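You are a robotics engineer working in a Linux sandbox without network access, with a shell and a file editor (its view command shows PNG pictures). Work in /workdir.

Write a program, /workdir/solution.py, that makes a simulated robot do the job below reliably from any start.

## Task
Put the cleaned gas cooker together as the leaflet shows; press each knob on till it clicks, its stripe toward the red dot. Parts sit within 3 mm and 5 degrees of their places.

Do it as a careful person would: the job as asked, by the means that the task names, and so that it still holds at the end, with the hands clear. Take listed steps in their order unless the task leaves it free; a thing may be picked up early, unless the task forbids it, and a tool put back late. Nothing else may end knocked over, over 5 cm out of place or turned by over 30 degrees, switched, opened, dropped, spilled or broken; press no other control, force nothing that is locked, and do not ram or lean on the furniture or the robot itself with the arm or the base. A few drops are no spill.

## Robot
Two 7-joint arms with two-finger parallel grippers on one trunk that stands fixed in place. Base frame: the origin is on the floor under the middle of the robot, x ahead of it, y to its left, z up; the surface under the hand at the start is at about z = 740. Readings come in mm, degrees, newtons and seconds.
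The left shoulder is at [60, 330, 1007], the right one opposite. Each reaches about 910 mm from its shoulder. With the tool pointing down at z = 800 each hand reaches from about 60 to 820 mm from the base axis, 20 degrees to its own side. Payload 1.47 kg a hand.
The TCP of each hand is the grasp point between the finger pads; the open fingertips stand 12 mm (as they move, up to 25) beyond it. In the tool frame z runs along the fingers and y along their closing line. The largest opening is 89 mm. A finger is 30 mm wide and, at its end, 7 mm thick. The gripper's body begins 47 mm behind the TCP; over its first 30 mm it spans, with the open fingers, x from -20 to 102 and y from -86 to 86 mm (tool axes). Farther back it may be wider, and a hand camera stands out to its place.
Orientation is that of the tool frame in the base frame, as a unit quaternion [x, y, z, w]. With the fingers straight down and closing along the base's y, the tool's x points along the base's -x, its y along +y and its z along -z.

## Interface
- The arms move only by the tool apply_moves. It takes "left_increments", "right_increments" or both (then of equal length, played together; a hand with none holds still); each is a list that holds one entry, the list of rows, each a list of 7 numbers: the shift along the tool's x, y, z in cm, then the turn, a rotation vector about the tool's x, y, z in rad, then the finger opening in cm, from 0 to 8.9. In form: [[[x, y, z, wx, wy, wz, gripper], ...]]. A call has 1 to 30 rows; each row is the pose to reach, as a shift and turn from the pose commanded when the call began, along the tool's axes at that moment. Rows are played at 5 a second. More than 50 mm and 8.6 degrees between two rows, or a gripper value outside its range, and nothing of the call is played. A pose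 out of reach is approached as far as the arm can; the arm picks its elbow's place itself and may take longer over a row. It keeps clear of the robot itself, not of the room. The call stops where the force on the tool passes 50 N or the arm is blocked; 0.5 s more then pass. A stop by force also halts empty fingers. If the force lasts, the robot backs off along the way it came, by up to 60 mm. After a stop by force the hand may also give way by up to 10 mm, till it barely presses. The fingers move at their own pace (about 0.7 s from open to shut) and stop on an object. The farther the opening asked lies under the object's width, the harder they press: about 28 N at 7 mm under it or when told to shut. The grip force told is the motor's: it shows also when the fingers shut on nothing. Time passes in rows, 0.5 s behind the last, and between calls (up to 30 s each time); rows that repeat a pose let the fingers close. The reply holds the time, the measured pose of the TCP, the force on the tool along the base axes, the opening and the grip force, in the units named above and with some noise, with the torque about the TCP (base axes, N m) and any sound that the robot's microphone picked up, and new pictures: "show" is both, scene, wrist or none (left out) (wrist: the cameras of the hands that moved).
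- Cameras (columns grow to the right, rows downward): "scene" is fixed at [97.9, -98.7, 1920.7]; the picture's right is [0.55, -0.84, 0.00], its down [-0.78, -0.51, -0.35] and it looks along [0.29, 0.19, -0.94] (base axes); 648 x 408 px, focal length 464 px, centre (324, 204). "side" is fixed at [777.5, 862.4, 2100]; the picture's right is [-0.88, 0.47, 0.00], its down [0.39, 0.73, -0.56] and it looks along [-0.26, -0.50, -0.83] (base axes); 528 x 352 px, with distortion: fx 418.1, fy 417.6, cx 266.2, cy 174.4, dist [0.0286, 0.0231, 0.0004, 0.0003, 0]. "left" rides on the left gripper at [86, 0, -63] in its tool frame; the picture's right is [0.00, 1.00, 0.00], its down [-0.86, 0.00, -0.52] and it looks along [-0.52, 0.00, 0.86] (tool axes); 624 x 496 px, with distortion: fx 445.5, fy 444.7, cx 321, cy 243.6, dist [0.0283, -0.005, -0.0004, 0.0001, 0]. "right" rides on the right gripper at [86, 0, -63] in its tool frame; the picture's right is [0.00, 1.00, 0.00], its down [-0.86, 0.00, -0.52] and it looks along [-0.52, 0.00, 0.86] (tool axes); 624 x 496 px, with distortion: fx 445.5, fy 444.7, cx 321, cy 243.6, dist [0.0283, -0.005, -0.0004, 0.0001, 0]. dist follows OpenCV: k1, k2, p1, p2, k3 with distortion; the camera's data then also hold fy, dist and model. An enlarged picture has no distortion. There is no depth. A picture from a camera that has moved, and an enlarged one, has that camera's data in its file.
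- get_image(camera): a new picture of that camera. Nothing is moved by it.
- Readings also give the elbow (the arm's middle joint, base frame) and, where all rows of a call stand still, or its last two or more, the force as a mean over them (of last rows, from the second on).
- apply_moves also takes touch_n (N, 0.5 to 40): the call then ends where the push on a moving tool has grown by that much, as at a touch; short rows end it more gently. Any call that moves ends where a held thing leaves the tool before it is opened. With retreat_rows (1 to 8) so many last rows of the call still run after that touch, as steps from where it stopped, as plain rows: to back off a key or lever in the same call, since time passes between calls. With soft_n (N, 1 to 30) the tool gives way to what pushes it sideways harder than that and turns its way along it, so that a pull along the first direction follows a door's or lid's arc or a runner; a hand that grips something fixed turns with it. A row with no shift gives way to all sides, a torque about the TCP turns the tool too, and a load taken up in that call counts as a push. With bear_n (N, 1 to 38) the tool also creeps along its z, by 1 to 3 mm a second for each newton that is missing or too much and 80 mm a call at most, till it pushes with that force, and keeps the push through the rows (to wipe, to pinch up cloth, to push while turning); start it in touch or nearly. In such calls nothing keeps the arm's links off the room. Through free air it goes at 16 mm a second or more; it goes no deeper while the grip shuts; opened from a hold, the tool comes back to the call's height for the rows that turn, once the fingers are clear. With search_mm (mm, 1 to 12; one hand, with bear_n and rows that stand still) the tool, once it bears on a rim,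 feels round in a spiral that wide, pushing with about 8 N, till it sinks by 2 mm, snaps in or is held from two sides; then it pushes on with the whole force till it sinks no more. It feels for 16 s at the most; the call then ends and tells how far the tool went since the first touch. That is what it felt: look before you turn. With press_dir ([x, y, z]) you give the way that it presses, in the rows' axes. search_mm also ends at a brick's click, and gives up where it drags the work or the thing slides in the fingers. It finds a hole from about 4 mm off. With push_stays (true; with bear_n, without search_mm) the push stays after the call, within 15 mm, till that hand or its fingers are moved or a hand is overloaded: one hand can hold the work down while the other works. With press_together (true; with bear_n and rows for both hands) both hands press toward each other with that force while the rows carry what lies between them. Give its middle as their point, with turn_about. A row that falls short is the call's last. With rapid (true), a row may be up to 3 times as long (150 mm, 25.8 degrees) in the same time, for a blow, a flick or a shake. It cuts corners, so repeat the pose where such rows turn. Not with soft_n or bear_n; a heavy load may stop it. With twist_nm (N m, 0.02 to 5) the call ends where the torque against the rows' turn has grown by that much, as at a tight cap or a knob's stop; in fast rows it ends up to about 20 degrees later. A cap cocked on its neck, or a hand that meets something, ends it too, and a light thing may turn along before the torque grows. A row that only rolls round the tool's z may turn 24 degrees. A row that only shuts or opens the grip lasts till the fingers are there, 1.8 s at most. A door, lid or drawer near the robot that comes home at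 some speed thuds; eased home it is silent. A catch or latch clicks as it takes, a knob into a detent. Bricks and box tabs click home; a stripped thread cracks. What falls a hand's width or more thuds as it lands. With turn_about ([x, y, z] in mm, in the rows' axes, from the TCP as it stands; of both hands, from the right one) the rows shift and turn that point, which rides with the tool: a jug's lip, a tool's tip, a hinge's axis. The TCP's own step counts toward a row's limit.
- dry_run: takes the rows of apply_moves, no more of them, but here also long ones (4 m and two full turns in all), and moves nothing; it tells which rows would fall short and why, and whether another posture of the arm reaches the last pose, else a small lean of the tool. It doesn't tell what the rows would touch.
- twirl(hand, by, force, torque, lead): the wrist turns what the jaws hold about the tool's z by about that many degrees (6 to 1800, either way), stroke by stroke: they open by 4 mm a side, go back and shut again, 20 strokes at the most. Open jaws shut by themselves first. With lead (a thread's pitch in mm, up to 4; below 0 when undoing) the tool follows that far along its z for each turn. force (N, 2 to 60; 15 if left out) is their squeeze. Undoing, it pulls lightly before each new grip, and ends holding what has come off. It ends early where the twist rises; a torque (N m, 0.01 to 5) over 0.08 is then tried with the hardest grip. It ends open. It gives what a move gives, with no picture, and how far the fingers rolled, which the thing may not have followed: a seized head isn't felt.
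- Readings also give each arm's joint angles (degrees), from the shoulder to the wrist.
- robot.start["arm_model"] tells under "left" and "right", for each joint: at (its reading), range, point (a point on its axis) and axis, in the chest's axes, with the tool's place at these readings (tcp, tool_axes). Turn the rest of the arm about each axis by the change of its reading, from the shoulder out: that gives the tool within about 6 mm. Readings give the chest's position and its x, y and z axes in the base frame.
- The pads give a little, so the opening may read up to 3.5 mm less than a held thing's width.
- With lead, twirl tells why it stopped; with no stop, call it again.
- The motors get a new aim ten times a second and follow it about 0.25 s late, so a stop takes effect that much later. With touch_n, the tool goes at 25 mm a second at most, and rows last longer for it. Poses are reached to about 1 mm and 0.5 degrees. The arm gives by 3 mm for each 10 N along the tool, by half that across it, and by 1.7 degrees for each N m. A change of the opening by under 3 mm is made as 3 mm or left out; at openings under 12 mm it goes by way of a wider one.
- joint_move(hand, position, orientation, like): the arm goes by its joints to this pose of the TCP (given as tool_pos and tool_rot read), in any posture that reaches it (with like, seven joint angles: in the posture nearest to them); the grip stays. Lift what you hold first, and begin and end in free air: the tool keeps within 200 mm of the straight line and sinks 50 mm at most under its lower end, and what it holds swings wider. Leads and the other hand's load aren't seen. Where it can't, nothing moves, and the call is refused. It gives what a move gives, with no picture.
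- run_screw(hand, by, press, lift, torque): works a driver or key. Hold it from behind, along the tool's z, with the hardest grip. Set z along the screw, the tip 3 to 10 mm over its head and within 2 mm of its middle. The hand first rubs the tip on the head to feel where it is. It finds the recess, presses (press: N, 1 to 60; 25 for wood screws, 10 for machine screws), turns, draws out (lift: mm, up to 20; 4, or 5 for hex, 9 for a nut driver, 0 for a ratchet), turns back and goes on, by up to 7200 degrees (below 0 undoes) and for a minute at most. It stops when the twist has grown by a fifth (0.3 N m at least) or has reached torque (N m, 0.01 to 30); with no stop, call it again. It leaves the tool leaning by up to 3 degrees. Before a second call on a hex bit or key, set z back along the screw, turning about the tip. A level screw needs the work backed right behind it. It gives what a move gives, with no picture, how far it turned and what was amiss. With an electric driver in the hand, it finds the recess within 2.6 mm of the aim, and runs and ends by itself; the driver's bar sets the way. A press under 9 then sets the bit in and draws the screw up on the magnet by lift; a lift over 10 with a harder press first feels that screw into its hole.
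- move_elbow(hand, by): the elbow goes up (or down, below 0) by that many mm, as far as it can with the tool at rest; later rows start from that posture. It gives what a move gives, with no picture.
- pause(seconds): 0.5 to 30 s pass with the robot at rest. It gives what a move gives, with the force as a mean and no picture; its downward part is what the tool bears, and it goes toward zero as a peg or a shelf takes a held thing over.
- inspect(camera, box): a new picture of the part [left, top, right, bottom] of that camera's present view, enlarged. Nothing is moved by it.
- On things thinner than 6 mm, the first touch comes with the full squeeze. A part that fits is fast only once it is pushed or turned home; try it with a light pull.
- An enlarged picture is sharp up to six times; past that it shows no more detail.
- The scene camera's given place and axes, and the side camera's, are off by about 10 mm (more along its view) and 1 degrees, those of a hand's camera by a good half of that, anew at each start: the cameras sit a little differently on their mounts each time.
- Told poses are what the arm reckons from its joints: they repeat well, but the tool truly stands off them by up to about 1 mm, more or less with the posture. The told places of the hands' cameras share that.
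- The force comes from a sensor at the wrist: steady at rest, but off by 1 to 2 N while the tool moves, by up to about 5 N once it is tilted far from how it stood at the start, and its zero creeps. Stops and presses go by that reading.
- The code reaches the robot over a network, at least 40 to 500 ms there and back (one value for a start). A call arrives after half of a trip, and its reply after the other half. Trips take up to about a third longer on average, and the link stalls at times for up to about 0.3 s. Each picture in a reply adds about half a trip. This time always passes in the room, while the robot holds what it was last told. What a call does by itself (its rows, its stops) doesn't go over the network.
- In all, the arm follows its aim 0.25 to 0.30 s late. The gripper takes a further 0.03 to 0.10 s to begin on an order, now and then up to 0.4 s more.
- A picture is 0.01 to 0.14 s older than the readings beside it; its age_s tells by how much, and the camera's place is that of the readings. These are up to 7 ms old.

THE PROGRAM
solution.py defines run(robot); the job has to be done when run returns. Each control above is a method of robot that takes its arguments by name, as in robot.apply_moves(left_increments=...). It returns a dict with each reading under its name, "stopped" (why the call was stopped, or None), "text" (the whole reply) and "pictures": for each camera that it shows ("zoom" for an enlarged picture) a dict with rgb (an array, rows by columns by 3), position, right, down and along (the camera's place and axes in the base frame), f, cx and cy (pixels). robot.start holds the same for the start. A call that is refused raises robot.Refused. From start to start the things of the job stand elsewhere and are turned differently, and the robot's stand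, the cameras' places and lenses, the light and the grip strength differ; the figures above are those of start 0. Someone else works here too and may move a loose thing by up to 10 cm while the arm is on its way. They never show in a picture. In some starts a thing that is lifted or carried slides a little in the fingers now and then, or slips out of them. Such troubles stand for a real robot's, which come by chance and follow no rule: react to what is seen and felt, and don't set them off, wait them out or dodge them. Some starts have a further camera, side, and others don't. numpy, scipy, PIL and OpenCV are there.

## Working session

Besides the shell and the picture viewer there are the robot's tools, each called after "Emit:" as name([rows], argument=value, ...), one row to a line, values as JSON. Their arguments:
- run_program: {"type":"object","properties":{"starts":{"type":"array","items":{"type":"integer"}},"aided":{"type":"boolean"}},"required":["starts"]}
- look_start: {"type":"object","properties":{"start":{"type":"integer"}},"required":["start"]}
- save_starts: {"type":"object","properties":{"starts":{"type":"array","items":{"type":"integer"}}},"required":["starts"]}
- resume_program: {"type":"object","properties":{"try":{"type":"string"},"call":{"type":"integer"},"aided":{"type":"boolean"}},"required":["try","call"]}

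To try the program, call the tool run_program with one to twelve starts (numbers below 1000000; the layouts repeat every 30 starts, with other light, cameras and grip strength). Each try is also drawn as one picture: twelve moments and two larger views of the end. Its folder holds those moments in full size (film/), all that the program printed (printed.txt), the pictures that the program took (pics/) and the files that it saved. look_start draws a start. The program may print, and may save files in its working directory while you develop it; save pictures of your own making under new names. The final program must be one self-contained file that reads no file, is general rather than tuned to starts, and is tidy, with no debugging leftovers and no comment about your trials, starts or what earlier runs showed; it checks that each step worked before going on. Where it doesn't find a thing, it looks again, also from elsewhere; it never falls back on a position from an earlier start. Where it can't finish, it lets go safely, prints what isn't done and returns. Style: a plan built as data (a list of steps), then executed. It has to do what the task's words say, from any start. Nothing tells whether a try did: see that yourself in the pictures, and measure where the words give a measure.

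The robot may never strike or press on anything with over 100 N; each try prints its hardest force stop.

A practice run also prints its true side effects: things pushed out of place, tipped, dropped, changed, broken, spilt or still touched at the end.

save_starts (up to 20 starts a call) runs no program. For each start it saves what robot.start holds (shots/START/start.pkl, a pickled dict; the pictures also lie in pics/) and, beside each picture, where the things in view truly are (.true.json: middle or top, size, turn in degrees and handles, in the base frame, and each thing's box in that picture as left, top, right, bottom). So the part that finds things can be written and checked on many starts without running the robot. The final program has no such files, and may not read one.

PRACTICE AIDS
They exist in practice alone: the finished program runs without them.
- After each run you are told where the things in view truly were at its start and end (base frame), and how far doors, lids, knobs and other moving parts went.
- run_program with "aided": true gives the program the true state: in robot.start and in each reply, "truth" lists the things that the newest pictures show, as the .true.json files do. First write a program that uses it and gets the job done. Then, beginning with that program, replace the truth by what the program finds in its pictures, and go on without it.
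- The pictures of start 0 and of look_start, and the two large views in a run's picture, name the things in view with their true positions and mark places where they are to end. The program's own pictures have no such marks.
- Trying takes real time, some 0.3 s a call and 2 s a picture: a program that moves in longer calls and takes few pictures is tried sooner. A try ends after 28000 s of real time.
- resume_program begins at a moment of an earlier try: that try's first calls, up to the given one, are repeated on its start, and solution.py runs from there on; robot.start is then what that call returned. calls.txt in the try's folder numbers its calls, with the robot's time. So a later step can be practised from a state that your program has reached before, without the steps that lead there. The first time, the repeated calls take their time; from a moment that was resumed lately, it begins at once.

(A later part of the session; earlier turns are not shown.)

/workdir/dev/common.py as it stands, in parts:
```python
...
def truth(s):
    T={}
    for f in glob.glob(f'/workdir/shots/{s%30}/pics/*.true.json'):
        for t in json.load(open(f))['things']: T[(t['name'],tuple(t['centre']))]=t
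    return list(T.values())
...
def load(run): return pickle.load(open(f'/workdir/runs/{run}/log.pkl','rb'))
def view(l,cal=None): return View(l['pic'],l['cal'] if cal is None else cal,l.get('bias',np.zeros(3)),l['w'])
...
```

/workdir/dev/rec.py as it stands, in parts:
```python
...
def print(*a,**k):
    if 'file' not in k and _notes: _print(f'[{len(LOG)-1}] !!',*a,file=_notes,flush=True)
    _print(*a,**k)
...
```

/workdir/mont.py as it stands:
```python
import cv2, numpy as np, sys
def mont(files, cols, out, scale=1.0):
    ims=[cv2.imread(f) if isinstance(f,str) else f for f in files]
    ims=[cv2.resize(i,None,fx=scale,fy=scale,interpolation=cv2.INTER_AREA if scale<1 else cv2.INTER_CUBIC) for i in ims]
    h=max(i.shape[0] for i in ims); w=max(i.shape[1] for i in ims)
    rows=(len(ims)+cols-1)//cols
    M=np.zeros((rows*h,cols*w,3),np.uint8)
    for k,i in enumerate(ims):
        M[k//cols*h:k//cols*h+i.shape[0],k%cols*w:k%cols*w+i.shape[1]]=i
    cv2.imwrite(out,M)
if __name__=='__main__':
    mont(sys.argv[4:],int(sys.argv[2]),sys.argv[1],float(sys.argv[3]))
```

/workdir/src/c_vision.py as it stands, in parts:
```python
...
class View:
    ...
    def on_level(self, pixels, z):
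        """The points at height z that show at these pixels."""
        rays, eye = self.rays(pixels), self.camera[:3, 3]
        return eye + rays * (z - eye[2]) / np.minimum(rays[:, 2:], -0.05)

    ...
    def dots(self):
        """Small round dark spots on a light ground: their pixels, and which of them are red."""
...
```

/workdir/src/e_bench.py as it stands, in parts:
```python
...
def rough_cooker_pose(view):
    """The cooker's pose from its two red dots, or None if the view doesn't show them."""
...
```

```bash
cd /workdir && cat src/f_grips.py src/g_job.py
```

```text
# -------------------------------------------------------------------------- gripping

# tool: the tool's pose in the part's axes; opening: for coming and going; width: when gripped.
Grip = namedtuple("Grip", "tool opening width drawback", defaults=[0.0])
STANDOFF = 32.0


def pinches(width, tips, lowest, tilts=(0, 12, -12, 24, -24), yaws=(0,), drawback=0.0):
    """Grips from above, with the tips at one height and their corners above another."""
    grips = []
    for tilt, yaw in itertools.product(tilts, yaws):
        height = max(tips, lowest + 15 * np.sin(np.radians(abs(tilt))))
        tool = shift(z=height) @ tool_pose(yaw, tilt) @ shift(z=-fingertip(width))
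        grips.append(Grip(tool, 1.1 * width + 9, width, drawback))
    return grips


def wall_grips(rim):
    """Grips on a drip bowl's sloping wall, with the fingers along the slope."""
    along_wall = shift(0, rim - 7.7, 8.8) @ turn("x", -37)
    return [Grip(along_wall @ tool_pose(yaw) @ shift(z=-fingertip(5)), 12.5, 5) for yaw in (0, 180)]


def prong_grips():
    """Grips on one prong of a pan support, with the camera over its middle."""
    return [Grip(shift(51, 0, 54) @ tool_pose(180, tilt) @ shift(z=9 - fingertip(8)), 24, 8)
            for tilt in (0, 12, -12, 24, 34)]


GRIPS = {
    SMALL_BOWL: wall_grips(52), LARGE_BOWL: wall_grips(61),
    TUBE: pinches(20, tips=20.5, lowest=20),
    SMALL_CROWN: pinches(51, tips=10, lowest=6), LARGE_CROWN: pinches(59, tips=10, lowest=6),
    SMALL_CAP: pinches(51, 4, 2, tilts=(0, 8, -8)) + pinches(51, 8, 5, (0, 12, -12), drawback=4),
    LARGE_CAP: pinches(59, 4, 2, tilts=(0, 8, -8)) + pinches(59, 8, 5, (0, 12, -12), drawback=4),
    PAN_SUPPORT: prong_grips(),
    RING: pinches(48, 1, 0.8, tilts=(0,)) + pinches(48, 1, 0.8, (8, -8), drawback=2),
    KNOB: pinches(12, tips=12, lowest=12, yaws=(0, 180)),
}
# The width and height at which a part is taken if it has tipped over or stands in a tight place.
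WAISTS = {TUBE: (17, 7), SMALL_CROWN: (51, 13), LARGE_CROWN: (59, 13), SMALL_CAP: (51, 9.5),
          LARGE_CAP: (59, 9.5), RING: (48, 2.8), KNOB: (35.6, 5.5)}


@functools.cache
def waist_grips(shape):
    """Grips across the shape's waist, from all sides."""
    if shape not in WAISTS:
        return []
    (width, z), grips = WAISTS[shape], []
    fingers = surface_points(finger_boxes(width + 1), 2)
    yaws = range(0, 360, 30) if shape is KNOB else [0]
    for yaw, tilt, beyond, aside in itertools.product(yaws, range(0, 360, 15), (8, 4.2), span(11, 5.5)):
        tool = shift(z=z) @ tool_pose(yaw, tilt) @ shift(aside, 0, beyond - fingertip(width))
        if shape.distance(transform(tool, fingers)).min() > 0.2:
            grips.append(Grip(tool, width + 13, width, 6 + abs(aside) / 5 - beyond / 3))
    return grips


def same_poses(shape, pose):
    """The poses in which the shape stands just as it does in this one."""
    return [pose @ turn("z", angle) for angle in np.arange(0, 359, shape.period or 12)]


def backed_off(tool, distance=STANDOFF):
    return tool @ shift(z=-distance)


def between_pads(grip, in_hand):
    """The pose in the tool's axes nearest to this one that the shut fingers allow."""
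    slide = between(PADS, in_hand @ grip.tool @ PADS) * (1, 0, 1, 0, 1, 0)
    return PADS @ motion(slide) @ inverse(grip.tool @ PADS)


def gap_between_hands(opening, other_pose, other_opening):
    """How near a hand comes to the other, whose pose is given in the first one's axes."""
    points = transform(other_pose, np.vstack([surface_points(finger_boxes(other_opening), 5),
                                              hand_points(other_opening)]))
    return min(box_distance(low, high, points).min() for low, high in hand_boxes(opening))


# ------------------------------------------------------------------------- the work

# A part goes to x and z in the cooker's axes, at its burner's y; depth is how far it slides in.
Step = namedtuple("Step", "shape burner x z depth clicks", defaults=[False])
ATTEMPTS = 12


def sits(shape, pose, seat):
    """Whether a part in this pose is in its seat."""
    x, y, z = pose[:3, 3] - seat[:3, 3]
    turned = min(abs(heading(inverse(each) @ pose)) for each in same_poses(shape, seat))
    return np.hypot(x, y) < 2.5 and z < 2.5 and lean(pose) < 4 and (turned < 5 or shape.period < 90)


class Fitter(Bench):
    """Fetches parts and fits them to the cooker."""

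    def __init__(self, robot):
        super().__init__(robot)
        self.holder, self.held, self.grip, self.taken_from = None, None, None, None
        self.last_seen, self.failed_grips, self.clicked = None, [], False

    def seat(self, step):
        return self.cooker @ shift(step.x, self.burner_y[step.burner], step.z)

    def ranked(self, hand, shape, pose, grip, picking=None):
        """The ways of holding a part in this pose with this grip, as (cost, the part's pose)."""
        ways = []
        for turned in same_poses(shape, pose):
            tool = turned @ grip.tool
            slant = lean(tool @ DOWN)
            strain = slant > 55 or max(map(hand.strain, (tool, backed_off(tool), shift(z=70) @ tool)))
            if strain >= 1:
                continue
            points = np.array([transform(each, hand_points(grip.opening))
                               for each in (tool, backed_off(tool))])
            gaps = self.clearance(points, without=picking)
            shut = transform(tool, surface_points(finger_boxes(grip.width), 6))
            intrusion = self.into_leaflet(points)
            if gaps.min() > -0.5 and points[..., 2].min() > self.table - 1.2 and intrusion < 80 and (
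                    picking is None or self.clearance(shut, without=picking).min() > 0.3):
                crowding = (np.maximum(1 - gaps / 16, 0) ** 3).sum() / 5
                cost = 2 * strain + slant / 25 + crowding + intrusion / 20
                ways.append((cost + self.misgiving(hand, tool), turned))
        return sorted(ways, key=lambda way: way[0])

    def misgiving(self, hand, tool):
        """The cost of a grip that is like those which have failed at the same place."""
        likeness = [(other is hand, *apart(tool, failed)) for other, failed in self.failed_grips]
        return sum(same_hand + 3 * (angle < 20) for same_hand, distance, angle in likeness if distance < 40)

    def best_option(self, parts, grips, goal=None):
        """The best hand, part and grip for taking one of these parts, to the goal if one is given."""
        options = []
        for hand, part, grip in itertools.product(self.hands, parts, grips):
            picks = self.ranked(hand, part.shape, part.pose, grip, picking=part)
            if not picks:
                continue
            cost = picks[0][0] + grip.drawback
            if goal is not None:
                with self.set_aside(part):
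                    places = self.ranked(hand, part.shape, goal, grip)
                if not places:
                    continue
                cost += places[0][0] + norm(part.pose[:3, 3] - goal[:3, 3]) / 150
            options.append((cost, (hand, part, grip)))
        return min(options, key=lambda option: option[0])[1] if options else None

    @contextlib.contextmanager
    def set_aside(self, part):
        self.parts.remove(part)
        yield
        self.parts.append(part)

    def lose(self, part, why):
        self.parts.remove(part)
        self.last_seen = middle(part)
        raise Trouble(why)

    def see(self, hand, part, within):
        """Takes a close look at a loose part and corrects its pose; gives how far off it was."""
        view = self.look(hand)
        match = view.locate(part.shape, part.pose, within)
        note('see', part.shape.name, match, part.pose)
        if match.share < 0.35:
            self.lose(part, "it is not where it was seen")
        off, part.pose = apart(part.pose, match.pose)[0], match.pose
        other_way_round = part.pose @ turn("z", 180)
        if view.contrast(part.shape, other_way_round) > view.contrast(part.shape, part.pose) + 0.25:
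            part.pose = other_way_round
            raise Trouble("it lies the other way round")
        return off

    def close_in(self, hand, tool):
        """Takes the open fingers down round a part; tells whether they got there."""
        hand.settle(backed_off(tool))
        stopped = hand.move([tool], step=4, touch_n=4)
        if stopped: note('!! touch', between(tool, hand.pose), hand.last[hand.side + '_wrist_force'], hand.last[hand.side + '_wrist_torque'], stopped[:80])
        return not stopped or apart(hand.pose, tool)[0] < 2.2

    def take_hold(self, hand, part, grip):
        hand.set_opening(max(0, grip.width - 20))
        note('gripped', hand.opening, between(inverse(grip.tool), inverse(hand.pose) @ part.pose))
        if abs(hand.opening - grip.width) > 3.5:
            return False
        self.holder, self.grip = hand, grip
        self.held = Part(part.shape, between_pads(grip, inverse(hand.pose) @ part.pose))
        return True

    def pick(self, hand, part, grip):
        poses = [pose for _, pose in self.ranked(hand, part.shape, part.pose, grip, part)][:8]
        self.failed_grips.append((hand, poses[0] @ grip.tool))
        hand.set_opening(grip.opening)
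        part.pose = poses[self.travel(hand, [backed_off(pose @ grip.tool) for pose in poses])]
        self.failed_grips[-1] = hand, part.pose @ grip.tool
        try:
            self.see(hand, part, within=16)
            if not self.close_in(hand, part.pose @ grip.tool):
                self.lose(part, "the fingers met something on their way down")
            if self.see(hand, part, within=5) > 2.5:
                raise Trouble("it has been moved")
            if not self.take_hold(hand, part, grip):
                self.lose(part, "it did not come between the fingers")
        except Trouble:
            hand.withdraw(grip.opening)
            raise
        self.failed_grips.pop()
        self.parts.remove(part)
        self.taken_from = part.pose

    def check_hold(self):
        if abs(self.holder.opening - self.grip.width) > 3.5:
            raise Trouble("it has slipped from the fingers")

    def check_slide(self):
        """Looks at the held part and notes it if it has slid; tells whether it had."""
        hand, held = self.holder, self.held
        match = hand.look().locate_held(held.shape, held.pose)
        note('held', held.shape.name, match, hand.pose @ held.pose)
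        self.check_hold()
        in_hand = between_pads(self.grip, inverse(hand.pose) @ match.pose)
        distance, angle = apart(held.pose, in_hand)
        slid = match.share > 0.35 and max(distance, held.shape.radius * np.radians(angle)) > 2.2
        if slid:
            held.pose = in_hand
        return slid

    def bring(self, pose, depth):
        """Carries the held part to just above this pose, and lines it up; gives the pose as turned."""
        def tool_above(target, height):
            return shift(z=depth + height) @ target @ inverse(self.held.pose)

        poses = [turned for _, turned in self.ranked(self.holder, self.held.shape, pose, self.grip)][:12]
        pose = poses[self.travel(self.holder, [tool_above(each, 18) for each in poses], self.held)]
        for _ in range(3):
            if not self.check_slide():
                break
            self.holder.settle(tool_above(pose, 18))
        self.holder.settle(tool_above(pose, 6))
        return pose

    def height_over(self, pose):
        return (self.holder.pose @ self.held.pose - pose)[2, 3]

    def lower(self, pose):
        """Lowers the held part till it touches; gives how far above the pose it then is."""
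        hand = self.holder
        hand.move([shift(z=-4 - self.height_over(pose)) @ hand.pose], step=2, touch_n=4)
        note('lowered', between(pose, hand.pose @ self.held.pose), hand.last[hand.side + '_wrist_force'])
        self.check_hold()
        return self.height_over(pose)

    def insert(self, step):
        """Puts the held part in its seat, feeling for the way in if it catches on a rim."""
        hand, on_rim = self.holder, min(step.depth - 2, 5)
        for _ in range(3):
            seat = self.bring(self.seat(step), step.depth)
            if self.lower(seat) > on_rim:
                self.check_slide()
            if self.height_over(seat) > on_rim:
                hand.press(8, search_mm=4)
                note('searched', between(seat, hand.pose @ self.held.pose), hand.last['text'][-130:])
                self.check_slide()
            if self.height_over(seat) < on_rim:
                self.clicked = step.clicks and (hand.press(20) or hand.press(28))
                note('in', between(seat, hand.pose @ self.held.pose), hand.last.get('heard'))
                if self.clicked == step.clicks:
                    return seat
        raise Trouble("it did not go into its place")

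    def let_go(self):
        """Opens the fingers and draws them back; gives the part as it was left."""
        hand = self.holder
        part = Part(self.held.shape, hand.pose @ self.held.pose)
        self.parts.append(part)
        self.holder = None
        hand.withdraw(self.grip.opening)
        return part

    def set_down(self, pose):
        pose = self.bring(pose, 0)
        self.lower(pose)
        self.let_go().pose = pose

    def check_seat(self, view, part, seat):
        match = view.locate(part.shape, seat, 4)
        note('seat0', part.shape.name, match, seat)
        match = refine([view], part.shape, match.pose, [1, 1, 1, 3, 3, 3 * bool(part.shape.period)])
        note('seat1', part.shape.name, match, seat)
        if match.share < 0.4 or not sits(part.shape, match.pose, seat):
            self.lose(part, "it may not sit right")
        part.pose, part.fitted = seat, True

    def meetings(self, giver, taker, grip):
        """Poses of the giver over the free spot, each with a turn of the part that suits the taker."""
        held, relief, ways = self.held, self.relief(15), []
        spins = [turned for turned in same_poses(held.shape, np.eye(4)) if gap_between_hands(
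            self.grip.width, held.pose @ turned @ grip.tool, grip.opening) > 2]
        for slant, roll in itertools.product(range(20, 91, 10), range(0, 360, 20)):
            tool = turn("x", -slant * giver.outward) @ tool_pose(roll)
            tool = shift(*transform(self.cooker, (*FREE_SPOT, 0))) @ tool @ shift(*-middle(held))
            for spin in spins:
                tools = tool, tool @ held.pose @ spin @ grip.tool
                if tools[1][1, 2] * giver.outward > 0 and lean(tools[1] @ DOWN) < 100:
                    lift = 16 + max(relief.lift(transform(each, hand_points(60))) for each in tools)
                    raised = [shift(z=lift) @ each for each in tools]
                    cost = (lift / 40 + max(lean(each @ DOWN) for each in tools) / 30
                            + giver.strain(raised[0]) + taker.strain(raised[1]))
                    ways.append((cost, raised, spin))
        ways.sort(key=lambda way: way[0])
        return ((raised, spin) for _, raised, spin in ways[:30])

    def hand_over(self):
        """Has the other hand take the held part by its top."""
        giver, taker, givers_grip = self.holder, self.other(self.holder), self.grip
        shape, grip = self.held.shape, GRIPS[self.held.shape][0]
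        taker.set_opening(grip.opening)
        for (offer, reach), spin in self.meetings(giver, taker, grip):
            if self.route(giver, offer, self.held) and self.route(taker, backed_off(reach, 90)):
                break
        else:
            raise Trouble("the hands have no way to meet")
        self.go(giver, [offer], self.held)
        self.check_slide()
        part = Part(shape, giver.pose @ self.held.pose @ spin)
        note('meeting', giver.pose, part.pose @ grip.tool, giver.joints)
        try:
            self.go(taker, [backed_off(part.pose @ grip.tool, 90)])
            taker.settle(backed_off(part.pose @ grip.tool))
            match = refine([taker.look()], shape, part.pose, [2, 2, 2, 2, 2, 0], part.pose, 3)
            note('offered', shape.name, match, part.pose, taker.joints)
            part.pose = match.pose if match.share > 0.35 else part.pose
            if not (self.close_in(taker, part.pose @ grip.tool) and self.take_hold(taker, part, grip)):
                raise Trouble("the other hand did not get hold of it")
            self.taken_from = self.cooker @ shift(*FREE_SPOT)
        finally:
            empty = self.other(self.holder)
            empty.withdraw((givers_grip if empty is giver else grip).opening, 90)

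    def attempt(self, step):
        """Fits a part, or brings it nearer to that; tells whether it is fitted."""
        parts, seat, half_way = self.loose(step.shape), self.seat(step), self.cooker @ shift(*FREE_SPOT)
        for part in parts:
            if sits(part.shape, part.pose, seat) and self.clicked == step.clicks:
                part.fitted = True
                return True
        if option := self.best_option(parts, GRIPS[step.shape], seat):
            note('direct', step.shape.name, option[0].side, option[1].pose[:3, 3], lean(option[2].tool @ DOWN))
            self.pick(*option)
            seat = self.insert(step)
            part = self.let_go()
            self.check_seat(option[0].look(), part, seat)
            return True
        if option := self.best_option(parts, GRIPS[step.shape] + waist_grips(step.shape), half_way):
            note('relay', step.shape.name, option[0].side, option[1].pose[:3, 3], lean(option[2].tool @ DOWN))
            self.pick(*option)
        elif option := self.best_option(parts, waist_grips(step.shape)):
            note('tipped', step.shape.name, option[0].side, option[1].pose[:3, 3], lean(option[2].tool @ DOWN))
            self.pick(*option)
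            self.hand_over()
        else:
            self.lose(parts[0], "no hand can get hold of it")
        self.set_down(half_way)
        return False

    def empty_hands(self):
        """Puts back what is still held, or notes where it slipped out."""
        if self.holder:
            with contextlib.suppress(Trouble):
                self.check_hold()
                self.set_down(self.taken_from)
        if self.holder:
            with contextlib.suppress(Trouble):
                self.check_hold()
                self.lower(shift(z=self.table))
            part = self.let_go()
            self.parts.remove(part)
            self.last_seen = middle(part)
            note('DROP', part.shape.name, self.last_seen)

    def fit(self, step, last_seen=None):
        """Carries out one step; tells whether it worked."""
        self.last_seen, self.failed_grips, self.clicked = last_seen, [], False
        for _ in range(ATTEMPTS):
            if self.last_seen is not None or not self.loose(step.shape):
                spot = self.cooker[:3, 3] if self.last_seen is None else self.last_seen
                if not self.find_again(step.shape, spot):
                    print(f"{step.shape.name}: it was not found")
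                    return False
                self.last_seen = None
            try:
                if self.attempt(step):
                    return True
            except Trouble as trouble:
                print(f"{step.shape.name}: {trouble}")
                self.empty_hands()
        return False

    def still_holds(self, step):
        """Looks at a fitted part once more, and fits it again if it has been disturbed."""
        seat = self.seat(step)
        part = next(part for part in self.parts if sits(step.shape, part.pose, seat) and part.shape is step.shape)
        hand = min(self.hands, key=lambda hand: norm(middle(part) - hand.shoulder))
        try:
            self.check_seat(self.look_at(hand, middle(part), 150 + part.shape.radius, 15), part, part.pose)
        except Trouble as trouble:
            print(f"{step.shape.name}: {trouble}")
            return part in self.parts or self.fit(step, self.last_seen)
        return True

    def stand_clear(self):
        for hand in self.hands:
            with contextlib.suppress(Trouble):
                self.empty_hands()
                self.park(hand)


# ------------------------------------------------------------------------- the plan

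PLAN = [
    Step(SMALL_BOWL, "small", BURNER_X, z=4, depth=18),
    Step(LARGE_BOWL, "large", BURNER_X, z=4, depth=18),
    Step(TUBE, "large", BURNER_X, z=6, depth=16),
    Step(TUBE, "small", BURNER_X, z=6, depth=16),
    Step(LARGE_CROWN, "large", BURNER_X, z=15, depth=23),
    Step(SMALL_CROWN, "small", BURNER_X, z=15, depth=23),
    Step(SMALL_CAP, "small", BURNER_X, z=34, depth=7),
    Step(LARGE_CAP, "large", BURNER_X, z=34, depth=7),
    Step(PAN_SUPPORT, "small", BURNER_X, z=0, depth=4),
    Step(PAN_SUPPORT, "large", BURNER_X, z=0, depth=4),
    Step(RING, "large", SPINDLE_X, z=0, depth=19),
    Step(RING, "small", SPINDLE_X, z=0, depth=19),
    Step(KNOB, "small", SPINDLE_X, z=9, depth=10, clicks=True),
    Step(KNOB, "large", SPINDLE_X, z=9, depth=10, clicks=True),
]
LAST_CHECKS = [step for burner in ("large", "small") for step in PLAN
               if step.burner == burner and step.shape in (SMALL_CAP, LARGE_CAP, PAN_SUPPORT)]


def run(robot):
    fitter, to_do = Fitter(robot), list(PLAN)
    try:
        fitter.get_to_know([step.shape for step in PLAN])
        while to_do and fitter.fit(to_do[0]):
            to_do.pop(0)
        to_do = to_do or [step for step in LAST_CHECKS if not fitter.still_holds(step)]
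    except Trouble as trouble:
        print(f"Stopped: {trouble}")
    fitter.stand_clear()
    for step in to_do:
        print(f"Not done: the {step.shape.name} of the {step.burner} burner")
```

```bash
cd /workdir && cat dev/rec.py dev/common.py dev/show.py dev/ed.py dev/n.sh; cat runs/019_start18/notes.txt; cat runs/019_start18/printed.txt
```

```text
# ---- development only
import pickle as _pk, time as _tm
LOG=[]
_look=Hand.look
def _rec_look(self):
    picture = self.play([self.pose], show="wrist")["pictures"][self.side]
    view = View(picture, self.camera_correction, self.camera_bias, self.opening)
    self.offset = view.tool[:3, 3] - self.told[:3, 3]
    import sys
    f=sys._getframe(1);names=[]
    while f and len(names)<4: names.append(f.f_code.co_name);f=f.f_back
    LOG.append(dict(pic=picture,side=self.side,w=self.opening,cal=self.camera_correction,told=self.told,bias=self.camera_bias,by=names,q=self.joints,truth=self.last.get('truth'),t=self.last['time_s']))
    return view
Hand.look=_rec_look
_read0=Hand._read
def _rec_read(self,reply):
    self.last=reply
    return _read0(self,reply)
Hand._read=_rec_read
def dump(): _pk.dump(LOG,open('log.pkl','wb'))
def _can(self, poses):
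    every = 1 + len(poses) // 28
    rows = self._increments([*poses[every::every], poses[-1]])
    t=self.robot.dry_run(**rows)["text"]
    if "fall short" in t: note('DRY',self.side,self.pose[:3,3].round(),poses[-1][:3,3].round(),np.round(self.posture(self.pose)),np.round(self.posture(poses[-1])),self.joints,len(poses),t[:300])
    return "fall short" not in t
Hand.can_follow=_can
np.set_printoptions(precision=1,suppress=True,linewidth=220)
_notes=open('notes.txt','w') if not __import__('os').path.exists('src') else None
def note(*a):
    a=list(a)
    for i,x in enumerate(a):
        if isinstance(x,Match):
            a[i]=f'share {x.share:.2f} seen {x.seen:.2f}';LOG[-1].setdefault('matches',[]).append((x.shape.name,x.pose,a[i+1],a[0]))
            a[i+1]=between(a[i+1],x.pose);break
    print(f'[{len(LOG)-1}]',*a,file=_notes,flush=True)
_print=print
def print(*a,**k):
    if 'file' not in k and _notes: _print(f'[{len(LOG)-1}] !!',*a,file=_notes,flush=True)
    _print(*a,**k)
_run=run
_gtk=Bench.get_to_know
def _gtk2(self,shapes):
    _gtk(self,shapes)
    note('cooker',self.cooker[:3,3],round(heading(self.cooker),2),self.burner_y,[(between(np.eye(4),h.camera_correction),h.camera_bias,h.offset) for h in self.hands],len(self.parts))
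Bench.get_to_know=_gtk2
def run(robot):
    t=_tm.process_time()
    try: _run(robot)
    finally: dump();print('cpu',round(_tm.process_time()-t),'pictures',len(LOG))
def note_hunt(views, shape, bench, matches):
    import sys
    f=sys._getframe(2);spot,within=f.f_locals['spot'],f.f_code.co_name
    LOG[-1]['hunt']=dict(shape=shape.name,spot=spot,within=within,cooker=bench.cooker,parts=[(p.shape.name,p.pose,p.fitted) for p in bench.parts],n=len(views))
    note('hunt',shape.name,spot,within,[f'{middle(m).round()} l{lean(m.pose):.0f} e{m.evidence:.2f}' for m in matches[:3]],'truth',[(t['centre']) for t in (LOG[-1]['truth'] or []) if shape.name in t['name'].replace('chrome knob ring','chrome knob_ring' if shape is KNOB else 'chrome knob ring').replace('knob_','')])
import sys,pickle,json,glob,time,os
sys.path.insert(0,'/workdir')
for _f in sorted(glob.glob('/workdir/src/*.py')): exec(compile(open(_f).read(),_f,'exec'))
from mont import mont
np.set_printoptions(precision=2,suppress=True,linewidth=200)
NAME={'small drip bowl':SMALL_BOWL,'large drip bowl':LARGE_BOWL,'brass mixing tube':TUBE,'small burner crown':SMALL_CROWN,'large burner crown':LARGE_CROWN,'small burner cap':SMALL_CAP,'large burner cap':LARGE_CAP,'pan support':PAN_SUPPORT,'chrome knob ring':RING,'gas knob':KNOB}
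def truth(s):
    T={}
    for f in glob.glob(f'/workdir/shots/{s%30}/pics/*.true.json'):
        for t in json.load(open(f))['things']: T[(t['name'],tuple(t['centre']))]=t
    return list(T.values())
def true_cooker(s):
    ck=[t for t in truth(s) if t['name'].startswith('two')][0]['centre'];return shift(ck[0],ck[1],802)
def load(run): return pickle.load(open(f'/workdir/runs/{run}/log.pkl','rb'))
def view(l,cal=None): return View(l['pic'],l['cal'] if cal is None else cal,l.get('bias',np.zeros(3)),l['w'])
def draw(v,ms,k=1,edges=False):
    a=cv2.resize(np.ascontiguousarray(v.rgb[...,::-1]),None,fx=k,fy=k,interpolation=cv2.INTER_CUBIC)
    m=cv2.resize(v.sight,None,fx=k,fy=k,interpolation=cv2.INTER_NEAREST)==0
    a[m]=a[m]//2+np.uint8([0,0,60])
    if edges:
        p=np.unique(v.nearest_edge[...,:2].reshape(-1,2),axis=0);p=np.clip(((p+.5)*k).astype(int),0,v.size*k-1);a[p[:,1],p[:,0]]=(255,255,0)
    for m in ms:
        e=v.edges_in_sight(m.shape,m.pose);ag=v.compare(e,m.pose,0.6)[0];p=(v.project(transform(m.pose,e[:,:3]))+.5)*k
        for q,g in zip(p,ag): cv2.circle(a,(int(q[0]),int(q[1])),1,(0,255,0) if g>0.5 else (0,0,255),-1)
        cv2.putText(a,f'{m.shape.name[:1]}{m.shape.name.split()[-1]} {m.share:.2f} {m.evidence:.0f}',(int(p[:,0].min()),int(p[:,1].min())-2),0,0.5,(0,255,255),1)
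    return a
SURVEYS=['011_start1']+[f'012_start{s}' for s in range(2,10)]
from common import *
run=sys.argv[1];L=load(run);SH={s.name:s for s in KINDS};ims=[]
for i in map(int,sys.argv[3:]):
    l=L[i];v=view(l);ms=[]
    for name,pose,exp,tag in l.get('matches',[])[-1:]:
        e=v.edges_in_sight(SH[name],pose);ag,sh=v.compare(e,pose,0.6)[:2];w=norm(e[:,3:],axis=1)
        ms.append(Match(SH[name],pose,ag@w/max(sh@w,1),0,0))
    k=2 if 'z' in sys.argv[2] else 1
    a=draw(v,ms,k,edges='e' in sys.argv[2]) if 'r' not in sys.argv[2] else cv2.resize(v.rgb[...,::-1].copy(),None,fx=k,fy=k)
    if k==2:
        c=np.clip(v.project(middle(ms[0]))*2,[312,248],[936,744]).astype(int);a=a[c[1]-248:c[1]+248,c[0]-312:c[0]+312].copy()
    cv2.putText(a,f"{i} {l['side'][0]} {l['by'][0]}",(5,20),0,0.6,(0,255,0),2);ims.append(a)
mont(ims,min(len(ims),3 if len(ims)<7 else 4),'/workdir/v/a.png',0.8 if len(ims)<7 else 0.7)
def edit(p,*pairs):
    p='/workdir/'+p;s=open(p).read()
    for a,b in pairs:
        if isinstance(a,tuple):
            i=s.index(a[0]);a=s[i:s.index(a[1],i+1)]
        assert s.count(a)==1,(p,a,s.count(a))
        s=s.replace(a,b)
    open(p,'w').write(s)
#!/bin/bash
# the unusual lines of a run's notes
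for r in "$@"; do echo "== $r"; grep -E "${G:-!!|hunt|tipped|relay|meeting|offered|searched}" /workdir/runs/$r/notes.txt | grep -v -E "DRY|on purpose" | sed 's/array(//g; s/np.float64(//g; s/  */ /g; s/\.0\b//g; s/ burner / /; s/ drip / /'"; s/'//g" | cut -c1-${W:-200}; done
[4] !! Stopped: the cooker was not found
[4] !! Not done: the small drip bowl of the small burner
[4] !! Not done: the large drip bowl of the large burner
[4] !! Not done: the mixing tube of the large burner
[4] !! Not done: the mixing tube of the small burner
[4] !! Not done: the large burner crown of the large burner
[4] !! Not done: the small burner crown of the small burner
[4] !! Not done: the small burner cap of the small burner
[4] !! Not done: the large burner cap of the large burner
[4] !! Not done: the pan support of the small burner
[4] !! Not done: the pan support of the large burner
[4] !! Not done: the knob ring of the large burner
[4] !! Not done: the knob ring of the small burner
[4] !! Not done: the knob of the small burner
[4] !! Not done: the knob of the large burner
[4] !! cpu 1 pictures 5
Stopped: the cooker was not found
Not done: the small drip bowl of the small burner
Not done: the large drip bowl of the large burner
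Not done: the mixing tube of the large burner
Not done: the mixing tube of the small burner
Not done: the large burner crown of the large burner
Not done: the small burner crown of the small burner
Not done: the small burner cap of the small burner
Not done: the large burner cap of the large burner
Not done: the pan support of the small burner
Not done: the pan support of the large burner
Not done: the knob ring of the large burner
Not done: the knob ring of the small burner
Not done: the knob of the small burner
Not done: the knob of the large burner
cpu 1 pictures 5
```

```bash
cd /workdir/dev && cat > t12.py <<'E'
from common import *
L=load(sys.argv[1])
for i in map(int,sys.argv[2:]):
    v=view(L[i]);p,r=v.dots()
    print(i,[(tuple(q.round().astype(int)),bool(x)) for q,x in zip(p,r)], v.on_level(p[r],802))
    print(rough_cooker_pose(v))
E
python3 t12.py 019_start18 0 1 2 3 4; python3 show.py 019_start18 r 0 1 2 3 4
```

```text
0 [((np.int64(135), np.int64(9)), False), ((np.int64(559), np.int64(90)), False), ((np.int64(399), np.int64(112)), False), ((np.int64(449), np.int64(202)), True), ((np.int64(469), np.int64(232)), False), ((np.int64(186), np.int64(257)), False), ((np.int64(439), np.int64(253)), False), ((np.int64(460), np.int64(266)), False), ((np.int64(522), np.int64(296)), False), ((np.int64(249), np.int64(339)), True), ((np.int64(268), np.int64(369)), False), ((np.int64(238), np.int64(390)), False), ((np.int64(259), np.int64(403)), False)] [[438.56 -56.27 802.  ]
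 [435.98 155.05 802.  ]]
None
1 [((np.int64(548), np.int64(35)), False), ((np.int64(368), np.int64(190)), False), ((np.int64(451), np.int64(224)), False), ((np.int64(191), np.int64(268)), False), ((np.int64(171), np.int64(273)), False), ((np.int64(186), np.int64(300)), False), ((np.int64(270), np.int64(360)), True), ((np.int64(296), np.int64(384)), False), ((np.int64(386), np.int64(406)), False), ((np.int64(412), np.int64(405)), False), ((np.int64(273), np.int64(412)), False), ((np.int64(297), np.int64(419)), False)] [[436.72 -43.72 802.  ]]
None
2 [((np.int64(465), np.int64(157)), False), ((np.int64(378), np.int64(192)), False), ((np.int64(472), np.int64(260)), True), ((np.int64(478), np.int64(295)), False), ((np.int64(441), np.int64(301)), False), ((np.int64(454), np.int64(323)), False), ((np.int64(425), np.int64(435)), False), ((np.int64(428), np.int64(462)), False)] [[438.85 141.61 802.  ]]
None
3 [((np.int64(317), np.int64(56)), True), ((np.int64(341), np.int64(80)), False), ((np.int64(316), np.int64(108)), False), ((np.int64(339), np.int64(117)), False), ((np.int64(61), np.int64(131)), False), ((np.int64(63), np.int64(155)), False), ((np.int64(422), np.int64(148)), False), ((np.int64(447), np.int64(153)), False), ((np.int64(148), np.int64(229)), True), ((np.int64(171), np.int64(254)), False), ((np.int64(423), np.int64(271)), False), ((np.int64(147), np.int64(281)), False), ((np.int64(400), np.int64(285)), False), ((np.int64(476), np.int64(284)), False), ((np.int64(171), np.int64(290)), False), ((np.int64(387), np.int64(338)), False), ((np.int64(253), np.int64(389)), False)] [[447.04 -54.5  802.  ]
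 [444.36 157.12 802.  ]]
None
4 [((np.int64(85), np.int64(8)), False), ((np.int64(95), np.int64(20)), False), ((np.int64(404), np.int64(54)), False), ((np.int64(224), np.int64(105)), False), ((np.int64(181), np.int64(114)), False), ((np.int64(101), np.int64(170)), False), ((np.int64(49), np.int64(181)), False), ((np.int64(424), np.int64(339)), False), ((np.int64(284), np.int64(432)), False)] []
None
```

View /workdir/v/a.png

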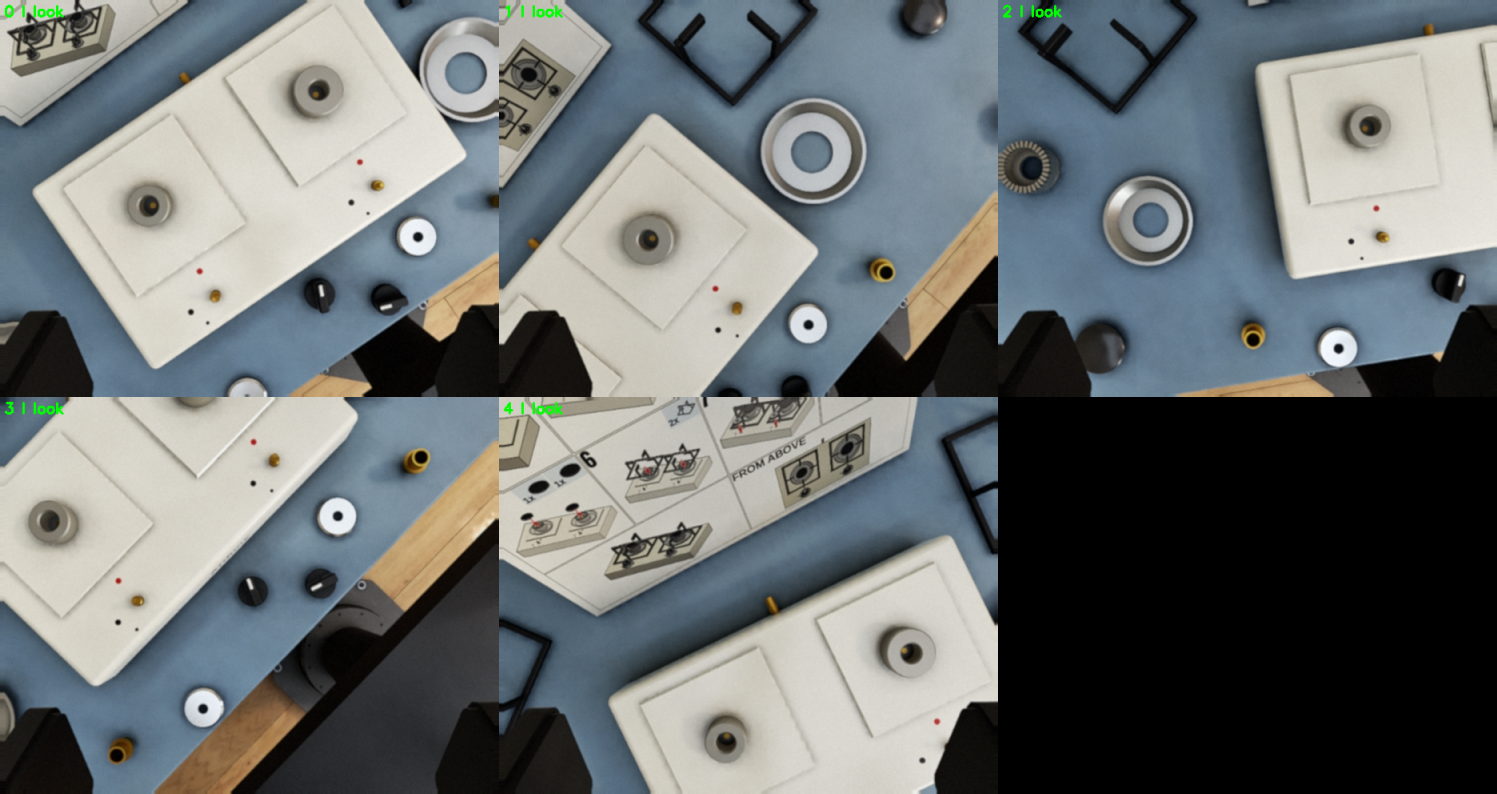

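```bash
cd /workdir/dev && python3 - <<'E'
from common import *
for s in range(20):
    T=truth(s)
    ck=[t for t in T if t['name'].startswith('two')]
    print(s,ck[0] if ck else None)
for t in truth(18): print(t)
L=load('019_start18');print({k:v for k,v in L[0]['pic'].items() if k!='rgb'})
E
```

```text
0 {'name': 'two-ring gas cooker', 'centre': [555.0, 50.0, 782.0], 'size': [400.0, 250.0, 84.0], 'yaw': -90.0, 'tilt': 0, 'foot_top_z': [740.0, 824.0], 'box': [-2, 122, 375, 361]}
1 {'name': 'two-ring gas cooker', 'centre': [605.0, 100.0, 782.0], 'size': [400.0, 250.0, 84.0], 'yaw': -90.0, 'tilt': 0, 'foot_top_z': [740.0, 824.0], 'box': [-3, 208, 377, 418]}
2 {'name': 'two-ring gas cooker', 'centre': [555.0, 50.0, 782.0], 'size': [400.0, 250.0, 84.0], 'yaw': -90.0, 'tilt': 0, 'foot_top_z': [740.0, 824.0], 'box': [-2, 136, 310, 350]}
3 {'name': 'two-ring gas cooker', 'centre': [655.0, 50.0, 782.0], 'size': [400.0, 250.0, 84.0], 'yaw': -90.0, 'tilt': 0, 'foot_top_z': [740.0, 824.0], 'box': [-3, 236, 337, 429]}
4 {'name': 'two-ring gas cooker', 'centre': [605.0, 150.0, 782.0], 'size': [400.0, 250.0, 84.0], 'yaw': -90.0, 'tilt': 0, 'foot_top_z': [740.0, 824.0], 'box': [-2, 155, 378, 360]}
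5 {'name': 'two-ring gas cooker', 'centre': [555.0, 50.0, 782.0], 'size': [400.0, 250.0, 84.0], 'yaw': -90.0, 'tilt': 0, 'foot_top_z': [740.0, 824.0], 'box': [-3, 116, 390, 359]}
6 {'name': 'two-ring gas cooker', 'centre': [455.0, 100.0, 782.0], 'size': [400.0, 250.0, 84.0], 'yaw': -90.0, 'tilt': 0, 'foot_top_z': [740.0, 824.0]}
7 {'name': 'two-ring gas cooker', 'centre': [555.0, 100.0, 782.0], 'size': [400.0, 250.0, 84.0], 'yaw': -90.0, 'tilt': 0, 'foot_top_z': [740.0, 824.0], 'box': [0, 177, 428, 374]}
8 {'name': 'two-ring gas cooker', 'centre': [605.0, 100.0, 782.0], 'size': [400.0, 250.0, 84.0], 'yaw': -90.0, 'tilt': 0, 'foot_top_z': [740.0, 824.0], 'box': [-3, 210, 333, 399]}
9 {'name': 'two-ring gas cooker', 'centre': [505.0, 150.0, 782.0], 'size': [400.0, 250.0, 84.0], 'yaw': -90.0, 'tilt': 0, 'foot_top_z': [740.0, 824.0], 'box': [-3, 94, 291, 330]}
10 {'name': 'two-ring gas cooker', 'centre': [655.0, 0.0, 782.0], 'size': [400.0, 250.0, 84.0], 'yaw': -90.0, 'tilt': 0, 'foot_top_z': [740.0, 824.0], 'box': [-3, 222, 350, 436]}
11 {'name': 'two-ring gas cooker', 'centre': [505.0, 100.0, 782.0], 'size': [400.0, 250.0, 84.0], 'yaw': -90.0, 'tilt': 0, 'foot_top_z': [740.0, 824.0], 'box': [-4, 20, 148, 313]}
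12 {'name': 'two-ring gas cooker', 'centre': [455.0, 0.0, 782.0], 'size': [400.0, 250.0, 84.0], 'yaw': -90.0, 'tilt': 0, 'foot_top_z': [740.0, 824.0], 'box': [-4, -15, 255, 235]}
13 {'name': 'two-ring gas cooker', 'centre': [605.0, -50.0, 782.0], 'size': [400.0, 250.0, 84.0], 'yaw': -90.0, 'tilt': 0, 'foot_top_z': [740.0, 824.0], 'box': [-3, 205, 313, 392]}
14 {'name': 'two-ring gas cooker', 'centre': [555.0, 150.0, 782.0], 'size': [400.0, 250.0, 84.0], 'yaw': -90.0, 'tilt': 0, 'foot_top_z': [740.0, 824.0], 'box': [-3, 51, 245, 294]}
15 {'name': 'two-ring gas cooker', 'centre': [455.0, 100.0, 782.0], 'size': [400.0, 250.0, 84.0], 'yaw': -90.0, 'tilt': 0, 'foot_top_z': [740.0, 824.0], 'box': [-4, 18, 373, 288]}
16 {'name': 'two-ring gas cooker', 'centre': [655.0, 50.0, 782.0], 'size': [400.0, 250.0, 84.0], 'yaw': -90.0, 'tilt': 0, 'foot_top_z': [740.0, 824.0], 'box': [-3, 221, 359, 417]}
17 {'name': 'two-ring gas cooker', 'centre': [605.0, 0.0, 782.0], 'size': [400.0, 250.0, 84.0], 'yaw': -90.0, 'tilt': 0, 'foot_top_z': [740.0, 824.0], 'box': [-3, 157, 367, 390]}
18 {'name': 'two-ring gas cooker', 'centre': [505.0, 50.0, 782.0], 'size': [400.0, 250.0, 84.0], 'yaw': -90.0, 'tilt': 0, 'foot_top_z': [740.0, 824.0], 'box': [-4, 29, 405, 320]}
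19 {'name': 'two-ring gas cooker', 'centre': [555.0, 100.0, 782.0], 'size': [400.0, 250.0, 84.0], 'yaw': -90.0, 'tilt': 0, 'foot_top_z': [740.0, 824.0], 'box': [-2, 158, 348, 375]}
{'name': 'small drip bowl', 'centre': [465.0, 399.0, 747.0], 'size': [104.0, 104.0, 15.0], 'yaw': -16.0, 'tilt': 0, 'foot_top_z': [740.0, 755.0], 'box': [505, 74, 641, 200]}
{'name': 'brass mixing tube', 'centre': [315.0, 299.0, 756.0], 'size': [27.0, 27.0, 32.0], 'yaw': -75.0, 'tilt': 0, 'foot_top_z': [740.0, 772.0]}
{'name': 'small burner crown', 'centre': [284.0, -427.0, 753.0], 'size': [51.0, 51.0, 26.0], 'yaw': 101.0, 'tilt': 0, 'foot_top_z': [740.0, 766.0]}
{'name': 'small burner cap', 'centre': [456.0, -442.0, 748.0], 'size': [51.0, 51.0, 16.0], 'yaw': 4.0, 'tilt': 0, 'foot_top_z': [740.0, 755.0]}
{'name': 'pan support', 'centre': [703.0, 412.0, 770.0], 'size': [152.0, 152.0, 60.0], 'yaw': 131.0, 'tilt': 0, 'foot_top_z': [740.0, 800.0], 'box': [421, 266, 614, 423]}
{'name': 'chrome knob ring', 'centre': [279.0, 203.0, 744.0], 'size': [48.0, 48.0, 8.0], 'yaw': -125.0, 'tilt': 0, 'foot_top_z': [740.0, 748.0]}
{'name': 'large drip bowl', 'centre': [452.0, -233.0, 747.0], 'size': [122.0, 122.0, 15.0], 'yaw': -88.0, 'tilt': 0, 'foot_top_z': [740.0, 755.0]}
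{'name': 'brass mixing tube', 'centre': [303.0, -178.0, 756.0], 'size': [27.0, 27.0, 32.0], 'yaw': -72.0, 'tilt': 0, 'foot_top_z': [740.0, 772.0]}
{'name': 'large burner crown', 'centre': [548.0, 525.0, 753.0], 'size': [59.0, 59.0, 26.0], 'yaw': -95.0, 'tilt': 0, 'foot_top_z': [740.0, 766.0], 'box': [641, 219, 644, 240]}
{'name': 'large burner cap', 'centre': [325.0, 481.0, 748.0], 'size': [59.0, 59.0, 16.0], 'yaw': -134.0, 'tilt': 0, 'foot_top_z': [740.0, 755.0]}
{'name': 'pan support', 'centre': [632.0, -293.0, 770.0], 'size': [152.0, 152.0, 60.0], 'yaw': -92.0, 'tilt': 0, 'foot_top_z': [740.0, 800.0]}
{'name': 'chrome knob ring', 'centre': [323.0, -73.0, 744.0], 'size': [48.0, 48.0, 8.0], 'yaw': 150.0, 'tilt': 0, 'foot_top_z': [740.0, 748.0]}
{'name': 'gas knob', 'centre': [333.0, 61.0, 753.0], 'size': [36.0, 36.0, 27.0], 'yaw': -114.0, 'tilt': 0, 'foot_top_z': [740.0, 767.0]}
{'name': 'gas knob', 'centre': [282.0, -1.0, 753.0], 'size': [36.0, 36.0, 27.0], 'yaw': -19.0, 'tilt': 0, 'foot_top_z': [740.0, 767.0]}
{'name': 'two-ring gas cooker', 'centre': [505.0, 50.0, 782.0], 'size': [400.0, 250.0, 84.0], 'yaw': -90.0, 'tilt': 0, 'foot_top_z': [740.0, 824.0], 'box': [-4, 29, 405, 320]}
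{'name': 'gas cooker leaflet', 'centre': [803.0, 37.0, 873.0], 'size': [420.0, 193.0, 265.0], 'yaw': -88.0, 'tilt': 0, 'foot_top_z': [740.0, 1005.0], 'box': [-4, 344, 378, 502]}
{'position': array([ 470.9,   59.4, 1190.1]), 'right': array([-0.55, -0.83,  0.  ]), 'down': array([-0.83,  0.55, -0.  ]), 'along': array([ 0.  , -0.01, -1.  ]), 'f': 445.5, 'cx': 321.0, 'cy': 243.6, 'fy': 444.7, 'dist': array([ 0.03, -0.01, -0.  ,  0.  ,  0.  ]), 'model': 'radial', 'age_s': 0.052}
```

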